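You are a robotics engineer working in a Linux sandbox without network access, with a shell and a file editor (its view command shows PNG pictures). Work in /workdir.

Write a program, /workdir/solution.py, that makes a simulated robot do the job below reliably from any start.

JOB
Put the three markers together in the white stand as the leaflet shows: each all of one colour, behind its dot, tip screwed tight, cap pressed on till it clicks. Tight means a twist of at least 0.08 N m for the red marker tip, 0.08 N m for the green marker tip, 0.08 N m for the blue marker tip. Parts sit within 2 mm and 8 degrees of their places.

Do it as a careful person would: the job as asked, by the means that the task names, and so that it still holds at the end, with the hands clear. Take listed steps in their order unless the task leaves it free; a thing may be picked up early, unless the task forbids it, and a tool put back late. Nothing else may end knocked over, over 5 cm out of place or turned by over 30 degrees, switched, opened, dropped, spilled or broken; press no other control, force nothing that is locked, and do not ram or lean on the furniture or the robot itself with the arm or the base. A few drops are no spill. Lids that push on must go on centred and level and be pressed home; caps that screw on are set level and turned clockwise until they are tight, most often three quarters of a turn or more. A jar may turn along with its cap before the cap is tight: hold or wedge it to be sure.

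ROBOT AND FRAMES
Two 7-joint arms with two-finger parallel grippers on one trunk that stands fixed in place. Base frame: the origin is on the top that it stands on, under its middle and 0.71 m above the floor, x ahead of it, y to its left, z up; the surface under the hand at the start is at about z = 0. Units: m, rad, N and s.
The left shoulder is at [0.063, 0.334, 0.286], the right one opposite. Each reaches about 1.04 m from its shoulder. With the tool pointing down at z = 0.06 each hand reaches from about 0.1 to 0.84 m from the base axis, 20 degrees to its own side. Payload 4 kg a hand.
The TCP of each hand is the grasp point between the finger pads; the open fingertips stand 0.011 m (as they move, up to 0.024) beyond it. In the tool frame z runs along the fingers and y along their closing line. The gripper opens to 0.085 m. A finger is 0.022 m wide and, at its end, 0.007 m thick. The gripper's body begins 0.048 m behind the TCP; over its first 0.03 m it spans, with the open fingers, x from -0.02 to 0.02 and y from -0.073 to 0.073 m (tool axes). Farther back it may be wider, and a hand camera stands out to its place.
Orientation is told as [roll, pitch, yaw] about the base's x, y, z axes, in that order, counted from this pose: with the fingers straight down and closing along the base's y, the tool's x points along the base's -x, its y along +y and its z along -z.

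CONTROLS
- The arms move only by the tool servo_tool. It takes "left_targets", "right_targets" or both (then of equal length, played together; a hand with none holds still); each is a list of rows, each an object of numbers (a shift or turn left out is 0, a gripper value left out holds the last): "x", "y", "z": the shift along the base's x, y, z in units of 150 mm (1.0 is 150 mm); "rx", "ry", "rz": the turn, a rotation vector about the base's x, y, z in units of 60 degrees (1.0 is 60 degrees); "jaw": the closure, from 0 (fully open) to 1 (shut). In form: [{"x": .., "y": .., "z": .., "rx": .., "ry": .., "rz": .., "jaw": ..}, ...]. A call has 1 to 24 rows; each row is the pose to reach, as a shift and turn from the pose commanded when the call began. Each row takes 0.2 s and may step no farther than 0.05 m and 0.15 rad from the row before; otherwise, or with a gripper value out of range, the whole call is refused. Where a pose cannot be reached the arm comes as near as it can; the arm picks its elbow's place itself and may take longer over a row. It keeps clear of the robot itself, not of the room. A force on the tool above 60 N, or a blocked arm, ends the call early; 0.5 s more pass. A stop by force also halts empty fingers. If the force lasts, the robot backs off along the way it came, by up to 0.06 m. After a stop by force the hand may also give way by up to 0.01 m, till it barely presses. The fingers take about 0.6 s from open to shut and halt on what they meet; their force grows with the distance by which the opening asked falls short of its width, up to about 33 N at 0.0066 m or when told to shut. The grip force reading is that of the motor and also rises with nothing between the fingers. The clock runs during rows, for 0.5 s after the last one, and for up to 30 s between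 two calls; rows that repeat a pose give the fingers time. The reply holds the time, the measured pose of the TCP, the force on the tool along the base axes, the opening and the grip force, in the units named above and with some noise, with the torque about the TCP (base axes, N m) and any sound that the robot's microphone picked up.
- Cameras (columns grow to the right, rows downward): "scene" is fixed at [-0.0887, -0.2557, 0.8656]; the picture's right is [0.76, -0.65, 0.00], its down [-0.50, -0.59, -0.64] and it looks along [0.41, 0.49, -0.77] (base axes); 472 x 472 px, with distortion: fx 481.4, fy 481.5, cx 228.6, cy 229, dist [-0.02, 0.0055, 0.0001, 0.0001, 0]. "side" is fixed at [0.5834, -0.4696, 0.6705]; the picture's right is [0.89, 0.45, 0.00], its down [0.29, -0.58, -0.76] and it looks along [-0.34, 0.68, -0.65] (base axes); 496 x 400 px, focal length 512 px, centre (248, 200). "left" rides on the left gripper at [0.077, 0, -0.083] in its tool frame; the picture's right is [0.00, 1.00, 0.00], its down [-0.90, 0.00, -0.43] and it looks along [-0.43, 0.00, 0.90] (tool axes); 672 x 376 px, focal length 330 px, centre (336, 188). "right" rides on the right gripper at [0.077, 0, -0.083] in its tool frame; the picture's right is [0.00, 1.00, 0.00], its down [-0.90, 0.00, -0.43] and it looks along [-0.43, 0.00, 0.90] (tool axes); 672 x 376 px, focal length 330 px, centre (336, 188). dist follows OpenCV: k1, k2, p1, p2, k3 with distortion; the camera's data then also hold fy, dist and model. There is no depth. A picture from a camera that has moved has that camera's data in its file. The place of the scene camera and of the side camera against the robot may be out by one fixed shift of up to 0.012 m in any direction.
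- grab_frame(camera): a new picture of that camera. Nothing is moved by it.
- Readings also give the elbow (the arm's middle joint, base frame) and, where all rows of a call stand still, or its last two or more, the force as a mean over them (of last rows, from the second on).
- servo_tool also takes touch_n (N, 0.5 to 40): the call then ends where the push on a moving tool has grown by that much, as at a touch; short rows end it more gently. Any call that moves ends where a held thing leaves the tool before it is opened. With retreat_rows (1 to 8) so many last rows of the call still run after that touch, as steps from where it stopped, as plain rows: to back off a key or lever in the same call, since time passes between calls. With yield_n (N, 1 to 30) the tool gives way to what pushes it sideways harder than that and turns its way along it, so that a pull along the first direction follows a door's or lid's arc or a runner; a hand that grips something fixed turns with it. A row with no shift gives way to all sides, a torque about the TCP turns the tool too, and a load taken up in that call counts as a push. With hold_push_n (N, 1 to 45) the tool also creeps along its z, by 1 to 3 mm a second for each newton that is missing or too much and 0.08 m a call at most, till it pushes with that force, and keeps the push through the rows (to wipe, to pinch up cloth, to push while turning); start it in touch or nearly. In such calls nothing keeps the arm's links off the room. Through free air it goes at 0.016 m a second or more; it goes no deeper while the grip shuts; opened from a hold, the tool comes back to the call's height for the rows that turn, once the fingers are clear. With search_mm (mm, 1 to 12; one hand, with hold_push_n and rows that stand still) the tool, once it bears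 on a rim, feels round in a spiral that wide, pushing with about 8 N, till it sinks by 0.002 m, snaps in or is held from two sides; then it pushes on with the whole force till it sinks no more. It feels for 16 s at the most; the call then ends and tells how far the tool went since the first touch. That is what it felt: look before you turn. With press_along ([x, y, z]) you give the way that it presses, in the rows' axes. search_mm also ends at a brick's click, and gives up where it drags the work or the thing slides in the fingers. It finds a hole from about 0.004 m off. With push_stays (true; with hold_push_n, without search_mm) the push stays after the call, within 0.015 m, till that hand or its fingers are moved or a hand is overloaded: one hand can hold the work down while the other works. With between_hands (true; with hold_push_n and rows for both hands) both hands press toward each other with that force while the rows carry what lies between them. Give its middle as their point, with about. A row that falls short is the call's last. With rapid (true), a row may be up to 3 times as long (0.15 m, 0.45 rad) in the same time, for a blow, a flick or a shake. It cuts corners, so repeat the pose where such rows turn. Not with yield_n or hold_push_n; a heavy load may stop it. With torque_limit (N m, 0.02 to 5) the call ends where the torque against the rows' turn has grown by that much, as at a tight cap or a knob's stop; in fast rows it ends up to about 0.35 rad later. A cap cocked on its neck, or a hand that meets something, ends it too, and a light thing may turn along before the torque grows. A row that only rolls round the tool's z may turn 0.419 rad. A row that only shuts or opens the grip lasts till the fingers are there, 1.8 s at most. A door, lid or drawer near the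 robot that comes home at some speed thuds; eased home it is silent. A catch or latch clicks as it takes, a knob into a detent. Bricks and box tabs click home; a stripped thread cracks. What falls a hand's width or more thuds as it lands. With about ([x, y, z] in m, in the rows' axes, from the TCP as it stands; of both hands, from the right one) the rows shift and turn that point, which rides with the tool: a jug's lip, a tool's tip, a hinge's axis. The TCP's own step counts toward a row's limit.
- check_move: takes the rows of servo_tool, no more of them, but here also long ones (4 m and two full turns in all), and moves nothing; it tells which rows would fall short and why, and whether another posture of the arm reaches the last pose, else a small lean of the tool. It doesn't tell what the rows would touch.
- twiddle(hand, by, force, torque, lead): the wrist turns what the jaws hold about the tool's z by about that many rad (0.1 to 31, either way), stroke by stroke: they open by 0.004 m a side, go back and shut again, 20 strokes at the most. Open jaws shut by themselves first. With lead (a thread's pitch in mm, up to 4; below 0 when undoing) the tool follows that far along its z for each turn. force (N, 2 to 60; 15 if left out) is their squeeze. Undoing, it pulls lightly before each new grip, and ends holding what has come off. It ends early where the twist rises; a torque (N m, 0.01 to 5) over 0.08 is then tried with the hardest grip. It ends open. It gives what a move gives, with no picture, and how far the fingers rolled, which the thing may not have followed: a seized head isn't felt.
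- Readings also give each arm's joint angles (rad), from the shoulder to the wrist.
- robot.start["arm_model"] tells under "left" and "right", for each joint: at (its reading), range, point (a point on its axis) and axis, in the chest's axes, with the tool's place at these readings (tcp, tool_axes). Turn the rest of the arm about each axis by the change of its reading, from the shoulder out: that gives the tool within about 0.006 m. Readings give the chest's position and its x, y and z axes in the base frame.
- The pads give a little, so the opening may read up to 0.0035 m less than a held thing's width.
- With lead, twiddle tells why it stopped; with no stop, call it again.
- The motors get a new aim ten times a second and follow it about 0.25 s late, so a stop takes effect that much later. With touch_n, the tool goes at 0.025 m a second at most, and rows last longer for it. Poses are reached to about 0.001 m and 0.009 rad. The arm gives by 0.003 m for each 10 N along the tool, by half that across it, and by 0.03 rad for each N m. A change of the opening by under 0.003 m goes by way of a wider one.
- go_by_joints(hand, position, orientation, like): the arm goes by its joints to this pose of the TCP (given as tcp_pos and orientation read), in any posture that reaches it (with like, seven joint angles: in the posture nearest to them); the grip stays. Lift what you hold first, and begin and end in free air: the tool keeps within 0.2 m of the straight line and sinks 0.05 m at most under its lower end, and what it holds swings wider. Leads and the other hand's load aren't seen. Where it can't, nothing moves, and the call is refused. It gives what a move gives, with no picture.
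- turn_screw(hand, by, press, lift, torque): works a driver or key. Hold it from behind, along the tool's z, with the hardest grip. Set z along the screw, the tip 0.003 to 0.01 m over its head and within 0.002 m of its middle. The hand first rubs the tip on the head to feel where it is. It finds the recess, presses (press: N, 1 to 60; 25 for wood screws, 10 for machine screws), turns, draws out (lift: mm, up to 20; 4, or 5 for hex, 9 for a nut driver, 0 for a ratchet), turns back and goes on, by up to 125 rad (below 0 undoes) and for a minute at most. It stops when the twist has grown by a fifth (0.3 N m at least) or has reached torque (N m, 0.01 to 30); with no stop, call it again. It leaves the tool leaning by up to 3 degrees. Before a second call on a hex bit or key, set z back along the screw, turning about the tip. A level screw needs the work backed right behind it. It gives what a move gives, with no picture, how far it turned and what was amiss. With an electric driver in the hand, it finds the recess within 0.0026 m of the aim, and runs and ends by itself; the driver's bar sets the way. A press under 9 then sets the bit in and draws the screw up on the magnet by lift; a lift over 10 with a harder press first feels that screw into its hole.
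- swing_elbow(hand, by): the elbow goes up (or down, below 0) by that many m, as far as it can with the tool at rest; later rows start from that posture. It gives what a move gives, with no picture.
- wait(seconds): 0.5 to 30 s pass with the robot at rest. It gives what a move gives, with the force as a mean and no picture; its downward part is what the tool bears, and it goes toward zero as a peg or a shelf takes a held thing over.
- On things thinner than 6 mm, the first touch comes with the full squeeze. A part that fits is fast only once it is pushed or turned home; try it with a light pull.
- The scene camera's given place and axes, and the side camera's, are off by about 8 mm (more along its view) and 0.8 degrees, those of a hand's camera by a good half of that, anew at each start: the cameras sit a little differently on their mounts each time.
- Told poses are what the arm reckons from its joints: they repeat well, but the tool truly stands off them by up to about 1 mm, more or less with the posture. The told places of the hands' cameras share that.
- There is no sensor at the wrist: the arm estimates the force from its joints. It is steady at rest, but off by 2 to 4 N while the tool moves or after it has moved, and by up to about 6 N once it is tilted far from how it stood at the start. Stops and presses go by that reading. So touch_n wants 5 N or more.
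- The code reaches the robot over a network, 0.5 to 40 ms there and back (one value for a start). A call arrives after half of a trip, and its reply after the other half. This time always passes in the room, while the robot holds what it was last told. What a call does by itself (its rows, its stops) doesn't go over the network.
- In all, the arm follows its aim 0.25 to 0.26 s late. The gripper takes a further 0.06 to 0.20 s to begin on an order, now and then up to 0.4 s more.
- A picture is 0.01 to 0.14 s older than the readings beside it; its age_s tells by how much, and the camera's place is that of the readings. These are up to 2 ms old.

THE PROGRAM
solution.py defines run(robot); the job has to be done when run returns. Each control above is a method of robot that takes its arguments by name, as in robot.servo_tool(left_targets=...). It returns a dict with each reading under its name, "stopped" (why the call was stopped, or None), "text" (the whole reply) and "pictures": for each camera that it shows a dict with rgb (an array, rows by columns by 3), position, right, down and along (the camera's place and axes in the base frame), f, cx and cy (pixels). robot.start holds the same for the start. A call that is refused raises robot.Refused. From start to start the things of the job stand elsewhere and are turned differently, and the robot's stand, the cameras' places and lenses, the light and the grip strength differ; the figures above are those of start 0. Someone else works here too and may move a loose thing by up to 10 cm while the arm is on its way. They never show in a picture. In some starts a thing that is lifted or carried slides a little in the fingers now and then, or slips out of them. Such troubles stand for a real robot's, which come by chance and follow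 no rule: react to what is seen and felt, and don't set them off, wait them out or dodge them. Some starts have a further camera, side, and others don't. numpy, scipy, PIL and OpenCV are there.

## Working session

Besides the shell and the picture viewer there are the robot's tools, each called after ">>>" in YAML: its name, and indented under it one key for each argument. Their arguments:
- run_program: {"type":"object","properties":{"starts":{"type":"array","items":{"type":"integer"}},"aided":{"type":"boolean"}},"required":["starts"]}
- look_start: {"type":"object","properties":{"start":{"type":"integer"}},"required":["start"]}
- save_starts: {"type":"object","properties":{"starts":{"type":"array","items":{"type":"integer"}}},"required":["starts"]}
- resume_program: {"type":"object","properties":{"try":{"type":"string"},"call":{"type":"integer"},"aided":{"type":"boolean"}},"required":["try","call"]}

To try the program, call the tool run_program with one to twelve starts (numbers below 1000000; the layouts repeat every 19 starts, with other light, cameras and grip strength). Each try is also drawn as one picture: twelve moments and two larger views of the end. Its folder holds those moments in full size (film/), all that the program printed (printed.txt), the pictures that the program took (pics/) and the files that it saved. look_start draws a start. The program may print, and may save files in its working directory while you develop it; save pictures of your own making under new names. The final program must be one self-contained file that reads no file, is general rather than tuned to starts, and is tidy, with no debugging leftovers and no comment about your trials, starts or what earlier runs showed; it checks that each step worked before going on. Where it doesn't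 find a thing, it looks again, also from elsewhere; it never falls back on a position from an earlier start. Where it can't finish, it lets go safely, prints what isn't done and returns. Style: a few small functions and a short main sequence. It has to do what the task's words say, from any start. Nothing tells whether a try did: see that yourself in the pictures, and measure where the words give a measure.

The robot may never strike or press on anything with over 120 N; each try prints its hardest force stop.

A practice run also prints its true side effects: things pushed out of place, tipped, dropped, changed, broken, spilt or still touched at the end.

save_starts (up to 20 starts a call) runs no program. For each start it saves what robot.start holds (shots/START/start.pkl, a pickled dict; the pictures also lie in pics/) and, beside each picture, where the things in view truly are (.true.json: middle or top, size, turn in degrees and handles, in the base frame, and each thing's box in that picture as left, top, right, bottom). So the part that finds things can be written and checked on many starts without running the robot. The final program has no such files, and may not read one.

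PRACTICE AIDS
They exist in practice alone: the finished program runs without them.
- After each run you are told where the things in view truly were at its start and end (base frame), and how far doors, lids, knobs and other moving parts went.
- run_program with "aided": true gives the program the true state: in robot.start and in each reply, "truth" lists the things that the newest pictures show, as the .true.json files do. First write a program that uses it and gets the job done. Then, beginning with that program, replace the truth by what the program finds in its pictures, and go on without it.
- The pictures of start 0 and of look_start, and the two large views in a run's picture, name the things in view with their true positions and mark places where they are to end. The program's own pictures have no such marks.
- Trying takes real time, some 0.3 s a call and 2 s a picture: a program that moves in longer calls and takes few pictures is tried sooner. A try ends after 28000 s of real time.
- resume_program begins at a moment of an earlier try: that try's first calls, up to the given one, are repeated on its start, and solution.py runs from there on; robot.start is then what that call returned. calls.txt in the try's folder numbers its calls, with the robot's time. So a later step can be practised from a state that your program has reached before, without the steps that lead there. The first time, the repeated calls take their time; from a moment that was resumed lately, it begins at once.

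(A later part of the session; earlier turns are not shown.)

```bash
cd /workdir && cat src/a_geom.py src/b_shapes.py src/c_view.py src/d_fit.py
```

```text
"""Puts three poster markers together in their stand: barrels, cartridges, tips, caps.

Both hand cameras calibrate themselves on the stand. Parts are found by fitting their shapes to
the pictures, and are looked at again before each grasp, in the hand and after each step.
"""
import itertools
from dataclasses import dataclass

import cv2
import numpy as np
from scipy.optimize import least_squares
from scipy.spatial.transform import Rotation

MM = 0.001
DEG = np.pi / 180
UP = np.array([0.0, 0.0, 1.0])
COLOURS = ("red", "green", "blue")


class Trouble(Exception):
    """A step did not go as it should."""


# ---------------------------------------------------------------- poses (4 x 4 matrices)

def frame(position=(0, 0, 0), turn=(0, 0, 0)):
    pose = np.eye(4)
    pose[:3, :3] = cv2.Rodrigues(np.array(turn, float))[0]
    pose[:3, 3] = position
    return pose


def inverse(pose):
    return np.linalg.inv(pose)


def placed(pose, points):
    """The points as they lie in a pose, or in each of a stack of poses."""
    shift = pose[:3, 3] if pose.ndim == 2 else pose[..., None, :3, 3]
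    return np.asarray(points) @ np.swapaxes(pose[..., :3, :3], -1, -2) + shift


def shifted(pose, shift):
    return frame(shift) @ pose


def raised(pose, height):
    return shifted(pose, UP * max(0.0, height - pose[2, 3]))


def turn_of(pose):
    return Rotation.from_matrix(pose[:3, :3]).as_rotvec()


def length(vector):
    return np.linalg.norm(vector, axis=-1)


def unit(vector):
    return vector / np.maximum(length(vector), 1e-12)[..., None]


def wrapped(angle):
    return (angle + np.pi) % (2 * np.pi) - np.pi


def turn_between(a, b):
    """The shortest turn that takes the direction a to the direction b."""
    normal = np.cross(a, b)
    if length(normal) < 1e-9 and np.dot(a, b) < 0:
        return np.array([np.pi, 0, 0])
    return unit(normal) * np.arctan2(length(normal), np.dot(a, b))


def tilt_of(pose):
    return np.arccos(np.clip(pose[2, 2], -1, 1))


def straightened(pose, pivot=0.0):
    """The pose set upright, about a point that far up its z."""
    point = placed(pose, UP * pivot)
    return frame(point, turn_between(pose[:3, 2], UP)) @ frame(-point) @ pose


def spun(angles):
    return np.array([frame(turn=UP * angle) for angle in angles])


FINGERS_DOWN = frame(turn=(0, np.pi, 0))


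def tool_pose(position, yaw=0.0, lean=(0, 0, 0)):
    return frame(position, lean) @ frame(turn=UP * yaw) @ FINGERS_DOWN


def tool_yaw(tool):
    return np.arctan2(-tool[..., 1, 0] - tool[..., 0, 1], tool[..., 1, 1] - tool[..., 0, 0])


def tool_lean(tool):
    return turn_between(-UP, tool[:3, 2])


# ---------------------------------------------------------------- shapes, as convex pieces

OWN, WHITE, BLACK = "own", "white", "black"
PAINTS = COLOURS + (WHITE, BLACK)
STAND_TOP = 0.042
BOARD_TOP = 0.016
SOCKET_SIDE = {"red": 0.058, "green": 0.0, "blue": -0.058}
DOT_TO_SOCKET = 0.0245
RADIUS = {"barrel": 0.013, "cartridge": 0.008, "tip": 0.013, "cap": 0.013}
SEAT_HEIGHT = {"barrel": 0.024, "cartridge": 0.044, "tip": 0.112, "cap": 0.128}
SUNK_TO = {"barrel": STAND_TOP, "cartridge": 0.121, "tip": -1.0, "cap": -1.0}
STEPS = tuple(SEAT_HEIGHT)


def ring(height, radius, angles=np.arange(24) * 15 * DEG):
    return np.c_[radius * np.cos(angles), radius * np.sin(angles), np.full(len(angles), height)] * MM


def square(height, half):
    corner = np.arctan2(half - 1.4, half)
    return ring(height, half / np.cos(corner), np.add.outer(np.arange(4) * np.pi / 2, (-corner, corner)).ravel())


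def box(x, y, z):
    return np.array(list(itertools.product(x, y, z)), float)


def piece(paint, *rings, facing=None):
    return paint, np.vstack(rings), facing


def label_strip(first):
    edges = np.array([first, first + 28.25]) * DEG
    return piece(WHITE, ring(25.7, 12.9, edges), ring(82, 12.9, edges), facing=unit(ring(0, 1, edges).sum(0)))


# A part's z runs up from its bottom; a barrel's label and the stand's dots are toward their -x.
SHAPES = {
    "barrel": [piece(OWN, square(0, 11.2), square(2, 12.6), square(18.6, 12.6)),
               piece(OWN, ring(18.6, 12.9), ring(88, 12.9)),
               piece(OWN, ring(88, 10), ring(97.3, 10)),
               *(label_strip(113.5 + 28.25 * k) for k in range(4))],
    "cartridge": [piece(WHITE, ring(0, 7.4), ring(0.8, 7.95), ring(6.1, 7.95)),
                  piece(OWN, ring(6.1, 7.75), ring(81.9, 7.75)),
                  piece(WHITE, ring(81.9, 7.95), ring(87.2, 7.95), ring(88, 7.4))],
    "tip": [piece(OWN, ring(0, 12.3), ring(0.8, 12.8), ring(15.3, 12.8), ring(16, 12.3)),
            piece(OWN, ring(16, 11.2), ring(25, 11.2), ring(37.7, 5.2)),
            piece(OWN, ring(37.7, 3.8), ring(44.7, 3.8), ring(47.4, 2.8), ring(48.6, 1))],
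    "cap": [piece(OWN, ring(0, 12.9), ring(36.7, 12.9)),
            piece(BLACK, ring(36.7, 12.5), ring(39.8, 12.5), ring(42, 10.4))],
    "stand": [piece(WHITE, box((-0.0365, 0.0235), (-0.088, 0.088), (-0.026, 0))),
              *(piece(colour, ring(0, 6.7) + (-DOT_TO_SOCKET, y, 0), facing=UP) for colour, y in SOCKET_SIDE.items())],
}


@dataclass(eq=False)
class Thing:
    kind: str
    colour: str = ""
    pose: np.ndarray = None
    sunk_to: float = -1.0
    lost: bool = False
    done: bool = False
    tries: int = 0
    screwed: float = 0.0

    def __str__(self):
        return f"{self.colour} {self.kind}".strip()

    @property
    def size(self):
        return max(points[:, 2].max() for _, points, _ in SHAPES[self.kind])

    @property
    def middle(self):
        return placed(self.pose, UP * self.size / 2)

    def at(self, pose, sunk_to=-1.0):
        return Thing(self.kind, self.colour, pose, sunk_to)


def fingertips(opening):
    """How far the fingers reach beyond the TCP."""
    return np.sqrt(0.0575 ** 2 - (opening / 2 - 0.0055) ** 2) - 0.033


def finger_boxes(opening):
    """The moving parts of the gripper in the tool's frame."""
    half, end = opening / 2, fingertips(opening)
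    return [box((-wide, wide), (side * (half + inner), side * (half + outer)), (end - back, end - front))
            for side in (-1, 1)
            for wide, inner, outer, front, back in ((0.011, 0, 0.008, 0, 0.02), (0.011, 0, 0.013, 0.02, 0.04),
                                                    (0.014, 0.002, 0.031, 0.038, 0.058),
                                                    (0.02, -0.002, 0.016, 0.05, 0.09))]



def box_skin(corners, spacing):
    """Points all over the faces of a box."""
    low, high = corners.min(0), corners.max(0)
    points = box(*(np.linspace(a, b, int((b - a) / spacing) + 2) for a, b in zip(low, high)))
    return points[(np.isclose(points, low) | np.isclose(points, high)).any(1)]


def hand_skin(opening):
    """Points all over the hand and its wrist, in the tool's frame."""
    fingers = [box_skin(corners, 0.006 if number % 4 < 2 else 0.012) for number, corners in enumerate(finger_boxes(opening))]
    fittings = [box((-0.02, 0.02), (-0.068, 0.068), (-0.09, -0.05)), box((0.04, 0.097), (-0.02, 0.02), (-0.11, -0.066)),
                box((-0.06, -0.04), (-0.02, 0.02), (-0.115, -0.08)), box((0.04, 0.087), (-0.045, 0.045), (-0.18, -0.14))]
    wrist = [ring(-back, 40 if back < 120 else 50, np.arange(18) * 20 * DEG) for back in range(65, 370, 25)]
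    return np.vstack(fingers + [box_skin(corners, 0.014) for corners in fittings] + wrist)

# ---------------------------------------------------------------- pictures

FULL = np.float32(255)


def ramp(value, low, high):
    return np.clip((value - low) / (high - low), 0, 1)


def white_balance(rgb):
    """The gains that bring the grey table to about 1 in each channel."""
    samples = cv2.blur(np.float32(rgb), (5, 5))[::4, ::4].reshape(-1, 3)
    top, level = samples.max(1), samples.mean(1)
    grey = (samples.min(1) > 0.7 * top) & (level > np.median(level)) & (top < 245)
    return 1 / np.median(samples[grey] if grey.sum() > 100 else level[:, None], axis=0)


def paint_masks(image):
    """For each paint, how much each pixel looks like it, from 0 to FULL."""
    r, g, b = cv2.split(cv2.GaussianBlur(image, (0, 0), 0.8))
    top, least = np.maximum.reduce([r, g, b]), np.minimum.reduce([r, g, b])
    tints = np.minimum([r - g, g - (r + b) / 2, b - 1.5 * g + r / 2], [r - 2 * g + b, g - b, 2 * b - 1.6 * r])
    plain = ramp((top - least) / (top + 0.15), 0.38, 0.24)
    masks = [*ramp(tints / (top + 0.08), 0.07, 0.22), plain * ramp(top, 0.35, 0.6), plain * ramp(top, 0.8, 0.55)]
    return {paint: np.uint8(np.rint(mask * FULL)) for paint, mask in zip(PAINTS, masks)}


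class View:
    """A picture from a hand's camera."""

    def __init__(self, hand, picture):
        self.hand, self.tool, self.opening = hand, shifted(hand.pose, -hand.offset), hand.width
        axes = np.transpose([picture["right"], picture["down"], picture["along"]])
        self.told = frame(picture["position"], Rotation.from_matrix(axes).as_rotvec())
        self.focal, self.centre = picture["f"], np.array([picture["cx"], picture["cy"]]) - 0.5
        self.rgb, self.gains = np.ascontiguousarray(picture["rgb"]), white_balance(picture["rgb"])
        self.masks = paint_masks(self.rgb * self.gains)
        self.size = np.array(self.rgb.shape[1::-1])
        self.mount()

    def mount(self):
        """Places the picture by its hand's present calibration."""
        self.pose = shifted(self.told @ self.hand.mount_error, self.hand.offset)
        self.eye, self.from_base = self.pose[:3, 3], inverse(self.pose)
        self.open_air = np.ones(self.rgb.shape[:2], np.uint8)
        for corners in finger_boxes(self.opening):
            pixels = self.pixels(placed(self.tool, corners) + self.hand.offset)
            cv2.fillConvexPoly(self.open_air, cv2.convexHull(pixels.astype(np.int32)), 0)

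    def pixels(self, points):
        seen = placed(self.from_base, points)
        return seen[..., :2] / np.maximum(seen[..., 2:], 0.01) * self.focal + self.centre

    def on_level(self, pixels, height):
        rays = np.c_[(pixels - self.centre) / self.focal, np.ones(len(pixels))] @ self.pose[:3, :3].T
        return self.eye + rays * ((height - self.eye[2]) / np.minimum(rays[:, 2], -0.05))[:, None]


def looked_up(image, pixels, outside=0):
    """The image's values at the nearest pixels."""
    u, v = np.rint(pixels[..., 0]).astype(int), np.rint(pixels[..., 1]).astype(int)
    inside = (u >= 0) & (u < image.shape[1]) & (v >= 0) & (v < image.shape[0])
    return np.where(inside, image[v * inside, u * inside], outside)


def sampled(image, pixels):
    return cv2.remap(image, pixels.astype(np.float32), None, cv2.INTER_LINEAR, borderMode=cv2.BORDER_REPLICATE)


# ---------------------------------------------------------------- the stand, and calibration on its dots

def dot_places(stand_pose):
    return placed(stand_pose, [(-DOT_TO_SOCKET, y, 0) for y in SOCKET_SIDE.values()])


def round_spots(view, colour):
    """The pixels of the dot-sized spots of a colour that have white around them."""
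    count, labels, stats, middles = cv2.connectedComponentsWithStats(np.uint8(view.masks[colour] > 0.9 * FULL))
    spots, rim = [], ring(0, 9.5)
    for area, middle, place in zip(stats[1:, 4], middles[1:], view.on_level(middles[1:], STAND_TOP)):
        expected = cv2.contourArea(view.pixels(place + ring(0, 6.7)).astype(np.float32))
        if 0.6 < area / (expected + 1) < 1.7 and looked_up(view.masks[WHITE], view.pixels(place + rim)).mean() > 0.6 * FULL:
            spots.append(middle)
    return spots


def find_dots(view):
    """The pixels of the stand's three dots, or None."""
    for pixels in itertools.product(*(round_spots(view, colour) for colour in COLOURS)):
        red, green, blue = view.on_level(np.array(pixels), STAND_TOP)
        if length(red + blue - 2 * green) < 6 * MM and abs(length(red - blue) - 0.116) < 0.012:
            return np.array(pixels)
    return None


def stand_pose_from(view, pixels):
    red, green, blue = view.on_level(pixels, STAND_TOP)
    yaw = np.arctan2(*(red - blue)[1::-1]) - np.pi / 2
    return frame(green, UP * yaw) @ frame((DOT_TO_SOCKET, 0, 0))


def calibrate(views):
    """The error of the camera's mount and the stand's pose, or None if the views disagree."""
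    sightings = [(view, dots) for view in views if (dots := find_dots(view)) is not None]
    if len(sightings) < 4:
        return None
    first = stand_pose_from(*sightings[-1])

    def misses(x):
        dots = dot_places(first @ frame(x[6:9], UP * x[9]))
        seen = [placed(inverse(view.told @ frame(x[:3], x[3:6])), dots) for view, _ in sightings]
        errors = [at[:, :2] / at[:, 2:] * view.focal + view.centre - pixels for at, (view, pixels) in zip(seen, sightings)]
        return np.r_[np.ravel(errors), x[:3] / 0.03, x[8] / 0.002]

    best = least_squares(misses, np.zeros(10), loss="soft_l1", f_scale=0.5, x_scale=0.01)
    if np.percentile(np.abs(best.fun), 90) > 1.2:
        return None
    return frame(best.x[:3], best.x[3:6]), first @ frame(best.x[6:9], UP * best.x[9])


# ---------------------------------------------------------------- fitting shapes to pictures

BLUR = 0.5


def outlines(view, thing):
    """For each piece that may show: distance, paint, and its outline as points and as pixels."""
    found = []
    for paint, points, facing in SHAPES[thing.kind]:
        points = placed(thing.pose, points)
        to_eye = view.eye - points.mean(0)
        if facing is not None and np.dot(thing.pose[:3, :3] @ facing, to_eye) <= 0:
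            continue
        if np.dot(to_eye, view.pose[:3, 2]) > -0.04 or points[:, 2].max() < thing.sunk_to + MM:
            continue
        points[:, 2] = np.maximum(points[:, 2], thing.sunk_to)
        pixels = view.pixels(points)
        hull = cv2.convexHull(pixels.astype(np.float32), returnPoints=False)[:, 0]
        distance = length(to_eye) - 0.02 * (facing is not None) + (thing.kind == "stand") * (1 + (facing is None))
        found.append((distance, PAINTS.index(thing.colour if paint == OWN else paint), points[hull], pixels[hull],
                      thing.sunk_to))
    return found


def drawn(view, pieces):
    """A picture of which piece shows where, counted from 1."""
    picture = np.zeros(view.open_air.shape, np.uint8)
    for number in np.argsort([-piece[0] for piece in pieces]):
        cv2.fillConvexPoly(picture, np.rint(pieces[number][3] * 16).astype(np.int32), int(number) + 1, shift=4)
    return picture


def visible_edges(view, own, others):
    """Points on the outlines where the paint changes: 3D points, pixels, outward normals, paints."""
    picture = drawn(view, own + others)
    paint_of = np.array([-1] + [piece[1] for piece in own + others])
    found = [np.zeros((0, 8))]
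    for number, (_, paint, points, pixels, sunk_to) in enumerate(own):
        sides = np.roll(pixels, -1, 0) - pixels
        along = np.r_[0, np.cumsum(length(sides))]
        at = np.interp(np.arange(1, along[-1], max(2.5, along[-1] / 120)), along, np.arange(len(along)))
        side, share = at.astype(int), at[:, None] % 1
        points = points[side] * (1 - share) + np.roll(points, -1, 0)[side] * share
        pixels, normals = view.pixels(points), unit(sides[side] @ [[0, -1], [1, 0]])
        across = pixels + np.array([-1.5, 1.6, 3])[:, None, None] * normals
        showing = looked_up(picture, across)
        good = (showing[0] == number + 1) & (paint_of[showing[1:]] != paint).all(0)
        good &= looked_up(view.open_air, across).all(0) & (points[:, 2] > sunk_to + MM)
        found.append(np.c_[points, pixels, normals, np.full(len(at), paint)][good])
    return np.vstack(found)


def edge_offsets(view, edges, reach):
    """How far outward each edge truly lies, in pixels, and how clearly it shows."""
    steps = np.arange(-reach - 3, reach + 4)
    lines = edges[:, None, 3:5] + steps[:, None] * edges[:, None, 5:7]
    colours = sampled(view.rgb, lines) * view.gains
    mask = sum((edges[:, 7:] == paint) / FULL * sampled(view.masks[PAINTS[paint]], lines) for paint in set(map(int, edges[:, 7])))
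    inner, outer = slice(1, -5), slice(5, -1)
    change = np.sqrt(colours[:, 4:-2]) - np.sqrt(colours[:, 2:-4])
    clarity = np.clip(1.5 * (mask[:, inner] - mask[:, outer]), 0, 1) * np.tanh(length(change) / 0.15)
    best = np.argmax(clarity * length(change) * np.exp(-0.5 * (steps[3:-3] / reach) ** 2), axis=1)
    rows = np.arange(len(edges))
    near = colours[rows[:, None], best[:, None] + np.arange(7)]
    slopes = np.einsum("nkc,nc->nk", np.diff(near, axis=1), near[:, 5] - near[:, 1])
    slopes = np.maximum(slopes - 0.3 * slopes.max(1, keepdims=True), 1e-9)
    return best - reach + slopes @ np.arange(-2.5, 3) / slopes.sum(1), clarity[rows, best]


def fit(views, things, doubt, others=(), reaches=(8, 5, 3, 2, 2), axes=np.eye(3), pivot=None):
    """Moves the things as one till their outlines lie on the pictures' edges.

    doubt: how far they may be off, along and about the axes through the pivot, in mm and degrees.
    A seventh unknown is the blur that makes all outlines look too wide or too narrow.
    """
    doubt = np.r_[np.array(doubt) * np.repeat([MM, DEG], 3), BLUR]
    backdrops = [[piece for other in others for piece in outlines(view, other)] for view in views]
    total = np.zeros(7)
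    for reach in reaches:
        middle, equations = things[0].middle if pivot is None else pivot, [np.zeros((0, 9))]
        for view, backdrop in zip(views, backdrops):
            edges = visible_edges(view, [piece for thing in things for piece in outlines(view, thing)], backdrop)
            if len(edges):
                points, normals = edges[:, :3], edges[:, 5:7]
                seen = placed(view.from_base, points)
                pull = np.c_[normals, -(normals * seen[:, :2]).sum(1) / seen[:, 2]] * view.focal / seen[:, 2:]
                pull = pull @ view.pose[:3, :3].T
                equations.append(np.c_[pull @ axes, np.cross(points - middle, pull) @ axes, np.ones(len(edges)),
                                       np.transpose(edge_offsets(view, edges, reach))])
        equations, step = np.vstack(equations), np.zeros(7)
        slopes, offsets, clarity = equations[:, :7] * doubt, equations[:, 7], equations[:, 8]
        for scale in (reach, reach / 2, reach / 3, reach / 3):
            weighted = slopes.T * clarity / (1 + ((offsets - slopes @ step) / scale) ** 2) ** 2
            step = np.linalg.solve(weighted @ slopes + np.eye(7), weighted @ offsets - total)
        total[:6], step = total[:6] + step[:6], step * doubt
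        motion = frame(middle + axes @ step[:3], axes @ step[3:6]) @ frame(-middle)
        for thing in things:
            thing.pose = motion @ thing.pose


def likeness(views, thing, others=()):
    """How well the pictures bear a thing out (0 to 1), and whether enough of it shows to tell (0 to 1)."""
    edge_hits, area_hits = [[]], [[]]
    for view in views:
        own, backdrop = outlines(view, thing), [piece for other in others for piece in outlines(view, other)]
        edges = visible_edges(view, own, backdrop)
        edges = edges[edges[:, 7] < len(COLOURS)]
        if len(edges):
            offsets, clarity = edge_offsets(view, edges, 3)
            edge_hits.append(ramp(clarity, 0.05, 0.3) * ramp(np.abs(offsets), 2.0, 1.0))
            picture = drawn(view, own + backdrop) * view.open_air
            area_hits += [view.masks[PAINTS[piece[1]]][picture == number + 1] / FULL for number, piece in enumerate(own)]
    edge_hits, area_hits = np.concatenate(edge_hits), np.concatenate(area_hits)
    return (edge_hits.mean() * area_hits.mean() if len(edge_hits) else 0.0), min(1, len(edge_hits) / min(60, 12 * len(views)))
```

```bash
cd /workdir && cat src/e_search.py src/f_map.py src/m_hand.py
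```

```text
# ---------------------------------------------------------------- finding the parts

CONVINCING = 0.45


def is_upright(pose):
    return tilt_of(pose) < 25 * DEG


def resting_ways(part, level):
    """The part in each way that it can rest at the origin on a surface, or in a recess of it."""
    ways = [part.at(frame(UP * level))]
    if part.kind == "cap":
        ways.append(part.at(frame(UP * (level + part.size), (np.pi, 0, 0))))
    if part.kind in ("barrel", "cartridge") and level > 0:
        depth = 0.018 if level == STAND_TOP else 0.011 if part.kind == "cartridge" else 0.006
        ways.append(part.at(frame(UP * (level - depth)), level))
    for heading in np.arange(0, 360, 15) * DEG:
        ways.append(part.at(lying_pose(part, UP * level, heading)))
    return ways


def lying_pose(part, spot, heading):
    return frame(spot + UP * RADIUS[part.kind], UP * heading) @ frame(turn=(0, np.pi / 2, 0)) @ frame(-UP * part.size / 2)


def skin_of(part):
    """Points just under the coloured sides of a part, and the ways that they face."""
    profile = np.array([(point[2], length(point[:2])) for paint, points, _ in SHAPES[part.kind] if paint == OWN for point in points])
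    heights = np.linspace(profile[0, 0] + 0.004, profile[-1, 0] - 0.004, 8)
    outward = np.array([ring(0, 1, (np.arange(4) * 90 + 30 * k) * DEG) / MM for k in range(8)])
    radii = np.minimum(np.interp(heights, *profile.T), RADIUS[part.kind]) - 0.002
    points = placed(part.pose, outward * radii[:, None, None] + UP * heights[:, None, None])
    return points[points[..., 2] > part.sunk_to], outward[points[..., 2] > part.sunk_to] @ part.pose[:3, :3].T


def unexplained(view, colour, others):
    """Where a colour shows that no other thing accounts for; NaN where the fingers hide the view."""
    pieces = [piece for other in others for piece in outlines(view, other)]
    same = np.array([0] + [piece[1] == PAINTS.index(colour) for piece in pieces], np.uint8)[drawn(view, pieces)]
    mask = np.where(cv2.dilate(same, np.ones((5, 5))), 0.2, view.masks[colour] / FULL)
    return np.where(view.open_air, mask, np.nan)


def guesses(views, part, others, stand):
    """The likeliest poses of a part, by how much of its skin shows its colour."""
    masks = [unexplained(view, part.colour, others) for view in views]

    def coloured_share(points, outward):
        hits = weights = 0
        for view, mask in zip(views, masks):
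            values = looked_up(mask, view.pixels(points), np.nan)
            weight = np.maximum((unit(view.eye - points) * outward).sum(-1), 0) * np.isfinite(values)
            hits, weights = hits + (weight * np.nan_to_num(values)).sum(-1), weights + weight.sum(-1)
        return hits / (weights + 0.03 * points.shape[1])

    table = np.mgrid[0.06:0.70:0.004, -0.56:0.56:0.004, 0:1].reshape(3, -1).T
    on_stand = (np.abs(placed(inverse(stand.pose), table)[:, :2]) < (0.036, 0.09)).all(1)
    ways, ranking = [], []
    for level, grid in ((0, table[~on_stand]), (BOARD_TOP, table[~on_stand]), (STAND_TOP, table[on_stand])):
        promise = np.max([coloured_share(grid[:, None] + UP * (level + up), UP) for up in (0.01, 0.024)], axis=0)
        grid, promise = grid[np.argsort(-promise)], -np.sort(-promise)
        for way in resting_ways(part, level):
            spots = grid[promise > 0.15][:3000] if abs(way.pose[2, 2]) > 0.5 else grid[promise > 0.5][:500]
            points, outward = skin_of(way)
            ranking.append(np.c_[coloured_share(spots[:, None] + points, outward), spots,
                                 np.tile([len(ways), *way.pose[:3, 2]], (len(spots), 1))])
            ways.append(way)
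    ranking = np.vstack(ranking)
    while len(ranking) and ranking[:, 0].max() > 0.35:
        best = ranking[ranking[:, 0].argmax()]
        way = ways[int(best[4])]
        yield part.at(shifted(way.pose, best[1:4]), way.sunk_to)
        ranking = ranking[(length(ranking[:, 1:4] - best[1:4]) > 0.02) | (ranking[:, 5:] @ best[5:] < 0.7)]


def turn_label(views, barrel, others, step=90):
    """Turns a barrel about its axis to where its foot and label suit the pictures best."""
    turned = [barrel.at(barrel.pose @ spin, barrel.sunk_to) for spin in spun(np.arange(0, 360, step) * DEG)]
    scores = [likeness(views, trial, others)[0] for trial in turned]
    barrel.pose = turned[int(np.argmax(scores + 0.02 * (np.arange(len(turned)) == 0)))].pose


def settle(views, part, others, doubt=(10, 10, 2, 3, 3, 20)):
    """Fits a roughly placed part, and tells how well the pictures bear it out."""
    fit(views, [part], doubt, others, reaches=(9, 6, 4, 3))
    if part.kind == "barrel":
        turn_label(views, part, others, 15 if is_upright(part.pose) else 90)
    fit(views, [part], doubt, others, reaches=(4, 3, 2))
    return np.prod(likeness(views, part, others))


def search(views, part, others, stand, least):
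    """Sets the part's pose if at least two pictures show it."""
    best, best_score = None, least
    for guess in itertools.islice(guesses(views, part, others, stand), 10):
        score = settle(views, guess, others)
        if score > best_score and sum(likeness([view], guess, others)[0] > 0.3 for view in views) >= 2:
            best, best_score = guess, score
        if best_score > 0.72:
            break
    if best:
        part.pose, part.sunk_to, part.lost = best.pose, best.sunk_to, False


# ---------------------------------------------------------------- a map of what stands on the table

CELL = 0.002
MAP_ORIGIN = np.array([-0.1, -0.66])
MAP_SHAPE = (460, 660)
MAP_POINTS = np.dstack([*(np.indices(MAP_SHAPE) + 0.5) * CELL + MAP_ORIGIN[:, None, None], np.zeros(MAP_SHAPE)])


class DepthPicture:
    """The depths that two views from side by side give."""

    def __init__(self, first, second, most=128):
        right = unit(second.eye - first.eye)
        down = unit(np.cross(first.pose[:3, 2], right))
        self.eye, self.axes = first.eye, np.transpose([right, down, np.cross(right, down)])
        self.depth_by_shift = first.focal * length(second.eye - first.eye)
        lens = np.array([[first.focal, 0, first.centre[0]], [0, first.focal, first.centre[1]], [0, 0, 1]])
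        self.lens, size = lens + [[0, 0, most], [0, 0, 0], [0, 0, 0]], (first.size + (most, 0)).tolist()
        pictures, valid = [], []
        for view in (first, second):
            warp = self.lens @ self.axes.T @ view.pose[:3, :3] @ np.linalg.inv(lens)
            pictures.append(cv2.warpPerspective(np.uint8(np.sqrt(view.rgb * view.gains / 2).clip(0, 1) * 255), warp, size))
            valid.append(cv2.erode(cv2.warpPerspective(view.open_air, warp, size), np.ones((11, 11))))
        matcher = cv2.StereoSGBM_create(0, most, 5, P1=600, P2=3600, disp12MaxDiff=1, uniquenessRatio=12,
                                        speckleWindowSize=60, speckleRange=1, mode=cv2.STEREO_SGBM_MODE_HH)
        shift = matcher.compute(*pictures) / 16
        v, u = np.indices(shift.shape)
        self.shift = np.where((shift > 8) & (valid[0] & looked_up(valid[1], np.dstack([u - shift, v])) > 0), shift, np.nan)

    def points(self):
        v, u = np.nonzero(np.isfinite(self.shift))
        rays = np.c_[u, v, np.ones(len(u))] @ np.linalg.inv(self.lens).T @ self.axes.T
        return self.eye + rays * (self.depth_by_shift / self.shift[v, u])[:, None]

    def votes(self, points):
        """1 where this picture has a surface at a point, -1 where it sees past it."""
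        seen = (points - self.eye) @ self.axes @ self.lens.T
        depth = np.maximum(seen[:, 2], 0.01)
        nearer = self.depth_by_shift / depth - looked_up(self.shift, seen[:, :2] / depth[:, None], np.nan)
        return 1 * (np.abs(nearer) < 0.5) - (nearer > 0.7)


def cells_of(points):
    return tuple(np.clip((points[..., k] - MAP_ORIGIN[k]) / CELL, 0, MAP_SHAPE[k] - 1).astype(int) for k in (0, 1))


def disc(radius):
    return cv2.getStructuringElement(cv2.MORPH_ELLIPSE, (2 * round(radius / CELL) + 1,) * 2)


def clutter_map(views, things):
    """From 0 where some view shows bare table to 1 where none does; NaN where none shows the place."""
    least = np.full(MAP_SHAPE, np.nan, np.float32)
    for view in views:
        grey = cv2.GaussianBlur((view.rgb * view.gains).mean(2), (0, 0), 0.7)
        contrast = cv2.morphologyEx(np.log(grey + 0.1), cv2.MORPH_GRADIENT, np.ones((3, 3)))
        busy = cv2.dilate(np.maximum(ramp(contrast, 0.08, 0.2), ramp(view.masks[WHITE] / FULL, 0.9, 0.6)), np.ones((3, 3)))
        hidden = drawn(view, [piece for thing in things for piece in outlines(view, thing)]) + 1 - view.open_air
        busy[cv2.dilate(hidden, np.ones((9, 9))) > 0] = np.nan
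        least = np.fmin(least, looked_up(busy, view.pixels(MAP_POINTS + UP * 0.004), np.nan))
    return least


def footprints(things):
    heights = np.zeros(MAP_SHAPE, np.float32)
    pieces = [placed(thing.pose, points) for thing in things for _, points, _ in SHAPES[thing.kind]]
    for points in sorted(pieces, key=lambda points: points[:, 2].max()):
        cv2.fillConvexPoly(heights, cv2.convexHull(np.int32(cells_of(points)[::-1]).T.copy()), points[:, 2].max())
    return heights


def leaflet_heights(points):
    """The heights of the leaning plane that most of the tall points lie on, down to the table."""
    points = points[(points[:, 2] > 0.1) & (points[:, 0] < 0.74)][::20]
    trios = np.random.default_rng(0).choice(points, (300, 3)) if len(points) else np.zeros((1, 3, 3))
    normals = unit(np.cross(trios[:, 1] - trios[:, 0], trios[:, 2] - trios[:, 0]))
    near = (np.abs(points @ normals.T - (trios[:, 0] * normals).sum(1)) < 0.004) & (np.abs(normals[:, 2]) > 0.2)
    points = points[near[:, near.sum(0).argmax()]]
    if len(points) < 500:
        return np.zeros(MAP_SHAPE, np.float32)
    middle = points.mean(0)
    normal = np.linalg.svd(points - middle, full_matrices=False)[2][2]
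    edge = unit(np.cross(normal, UP))
    first, last = np.percentile(points @ edge, (0.1, 99.9))
    heights = (middle - MAP_POINTS) @ normal / normal[2]
    top = points[:, 2].max() + 0.01
    covered = (np.abs(MAP_POINTS @ edge - (first + last) / 2) < (last - first) / 2 + 0.004) & (heights < 2 * top)
    return np.float32(np.clip(heights, 0, top) * covered)


def height_map(depth_pictures, things):
    """The heights of the tall things on the table, other than the given ones."""
    points = np.vstack([picture.points() for picture in depth_pictures])
    points = points[points[:, 2] > 0.055]
    votes = sum(picture.votes(points) for picture in depth_pictures)
    leaflet, heights = leaflet_heights(points[votes > 0]), np.zeros(MAP_SHAPE, np.float32)
    np.maximum.at(heights, cells_of(points[votes > 1]), points[votes > 1, 2])
    heights[heights < cv2.dilate(np.maximum(footprints(things), leaflet), disc(0.016)) * 1.25] = 0
    heights = cv2.medianBlur(heights, 3)
    _, labels, stats, _ = cv2.connectedComponentsWithStats(np.uint8(heights > 0))
    heights[stats[labels, 4] < 20] = 0
    slopes = [cv2.dilate(heights, disc(radius)) * share for radius, share in ((0, 1), (0.012, 0.7), (0.024, 0.4))]
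    return np.maximum.reduce([leaflet, *slopes])


# ---------------------------------------------------------------- moving a hand

FULL_OPENING = 0.085
CLEAR_HEIGHT = 0.33
UPPER_ARM, FOREARM, WRIST_TO_TCP = 0.421, 0.314, 0.31
UNWORKABLE = 1000


class Hand:
    """One arm: its last readings, its load and its camera's calibration."""

    def __init__(self, robot, side):
        self.robot, self.side = robot, side
        self.outward = 1 if side == "left" else -1
        self.shoulder = np.array(robot.start["arm_model"][side]["point"][1]) + robot.start["chest position"]
        self.mount_error, self.offset = np.eye(4), np.zeros(3)
        self.parked, self.load, self.load_in_tool = False, None, None
        self.note(robot.start)

    def note(self, reply):
        position, angles, self.width, self.joints = (
            np.array(reply[f"{self.side}_{name}"]) for name in ("tcp_pos", "orientation", "grip_width", "joint angles"))
        self.pose = frame(position + self.offset, Rotation.from_euler("xyz", angles).as_rotvec()) @ FINGERS_DOWN
        if self.load:
            self.load.pose = self.pose @ self.load_in_tool
        return reply

    def use(self, control, **options):
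        """Runs one of the robot's own skills with this hand."""
        return self.note(getattr(self.robot, control)(hand=self.side, **options))

    def look(self):
        self.note(self.robot.wait(seconds=0.5))
        return View(self, self.robot.grab_frame(camera=self.side)["pictures"][self.side])

    def to_wrist(self, tool):
        return tool[..., :3, 3] - WRIST_TO_TCP * tool[..., :3, 2] - self.shoulder

    def bearing(self, tool):
        wrist = self.to_wrist(tool)
        return np.arctan2(wrist[..., 1], wrist[..., 0])

    def roll(self, tool):
        """The wrist's roll for a pose, from 0 to a full turn; it cannot pass through 0."""
        return (tool_yaw(tool) - self.bearing(tool)) % (2 * np.pi)

    def rolled_at(self, position, roll, pitch=0):
        """A pose with the wrist rolled so many degrees outward, and the fingers pitched forward."""
        yaw = self.bearing(tool_pose(position)) + self.outward * roll * DEG
        return tool_pose(position, yaw) @ frame(turn=(0, -pitch * DEG, 0))

    def strain(self, tools):
        """A cost for each pose that grows toward the limits of the arm."""
        wrist = self.to_wrist(tools)
        span, far_span = length(wrist), length(wrist + UP * 0.14)
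        along = unit(wrist)
        slant = np.arccos(np.clip((FOREARM ** 2 + span ** 2 - UPPER_ARM ** 2) / (2 * FOREARM * span), -1, 1))[..., None]
        forearm = along * np.cos(slant) - unit(UP - along * along[..., 2:]) * np.sin(slant)
        bend = np.arccos(np.clip((forearm * tools[..., :3, 2]).sum(-1), -1, 1))
        lean = np.arccos(np.clip(-tools[..., 2, 2], -1, 1))
        loads = np.array([ramp(far_span, 0.55, 0.715), ramp(span, 0.4, 0.28), ramp(bend, 85 * DEG, 112 * DEG),
                          ramp(lean, 35 * DEG, 65 * DEG),
                          ramp(np.abs(self.roll(tools) - np.pi) + 0.6 * lean, 120 * DEG, 160 * DEG)])
        return (3 * loads ** 2).sum(0) + UNWORKABLE * (loads >= 1).any(0)

    def path(self, poses, step=0.045, turn_step=0.14):
        """Short steps through the poses. Large turns go the way round that the wrist allows."""
        steps, last = [], self.pose
        felt = np.pi - self.outward * self.joints[6]
        roll = felt + wrapped(self.roll(last) - felt)
        for pose in poses:
            yaw, lean, new_lean = tool_yaw(last), tool_lean(last), tool_lean(pose)
            swing, turn = wrapped(self.bearing(pose) - self.bearing(last)), wrapped(tool_yaw(pose) - yaw)
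            if abs(turn) > 0.2 or abs(swing) > 0.2:
                turn = self.roll(pose) - roll + swing
            shift = pose[:3, 3] - last[:3, 3]
            count = int(max(length(shift) / step, np.hypot(turn, length(new_lean - lean)) / turn_step)) + 1
            count += int(count * min(abs(turn), length(new_lean - lean), 1) * length(new_lean + lean) / 8)
            steps += [tool_pose(last[:3, 3] + share * shift, yaw + share * turn, lean + share * (new_lean - lean))
                      for share in np.arange(1, count + 1) / count]
            last, roll = pose, roll + turn - swing
        return steps

    def rows(self, steps, start, opening=None):
        rows, last = [], np.zeros(3)
        for pose in steps:
            turn = turn_of(pose @ inverse(start))
            turn = min((turn, turn - 2 * np.pi * unit(turn)), key=lambda same: length(same - last))
            values = np.r_[(pose[:3, 3] - start[:3, 3]) / 0.15, turn / (60 * DEG)]
            rows.append(dict(zip(("x", "y", "z", "rx", "ry", "rz"), values.round(6).tolist())))
            if opening is not None:
                rows[-1]["jaw"] = float(np.clip(1 - opening / FULL_OPENING, 0, 1))
            last = turn
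        return {f"{self.side}_targets": rows}

    def can_follow(self, *poses):
        try:
            rows = self.rows(self.path(poses, step=0.4, turn_step=0.9), self.pose)
            return "fall short" not in self.robot.check_move(**rows)["text"]
        except self.robot.Refused:
            return False

    def move(self, pose, opening=None, step=0.045, **options):
        """Goes to a pose. Only a touch that was asked for may end the move early."""
        steps, start = np.array(self.path([pose], step)), self.pose
        for some in np.array_split(steps, len(steps) // 25 + 1):
            reply = self.note(self.robot.servo_tool(**self.rows(some, start, opening), **options))
            if "out of reach" in reply["text"] or (reply["stopped"] and "touch_n" not in options):
                raise Trouble(f"the {self.side} hand did not get there: {reply['stopped'] or 'out of reach'}")
            if reply["stopped"]:
                break
            start = some[-1]
        return reply

    def grip(self, opening):
        self.move(self.pose, opening)

    def go_exactly(self, pose):
        """Goes to a nearby pose and takes out what the arm is left off it."""
        for _ in range(4):
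            self.move(pose)
            miss, turn = pose[:3, 3] - self.pose[:3, 3], turn_of(pose @ inverse(self.pose))
            if length(miss[:2]) < 0.7 * MM and abs(miss[2]) < 1.5 * MM and length(turn) < 0.7 * DEG:
                return

    def lower(self, height, force=8):
        """Goes straight down to a height, or till it touches with that force."""
        return self.move(shifted(self.pose, UP * (height - self.pose[2, 3])), step=0.004, touch_n=force)

    def rise(self, height):
        if self.pose[2, 3] < height - 3 * MM:
            self.move(raised(self.pose, height))

    def is_wound_up(self):
        return abs(self.joints[0]) > 2.3 or abs(self.joints[2]) > 1.5

    def park(self):
        """Goes out to its own side, and into an easy posture."""
        if self.parked:
            return
        self.rise(CLEAR_HEIGHT)
        spot = self.shoulder * (1, 1, 0) + (0.27, 0.2 * self.outward, CLEAR_HEIGHT + 0.02)
        bearing, wrist = self.bearing(tool_pose(spot)), np.clip(self.joints[6], -2, 2)
        yaw = wrapped(bearing + np.pi - self.outward * wrist)
        try:
            self.use("go_by_joints", position=spot.tolist(), orientation=[0, 0, yaw],
                     like=[-self.outward * bearing, 0.1, 0, 1.7, 0, 1.4, wrist])
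        except self.robot.Refused:
            self.move(tool_pose(spot, yaw))
        self.parked = True
```

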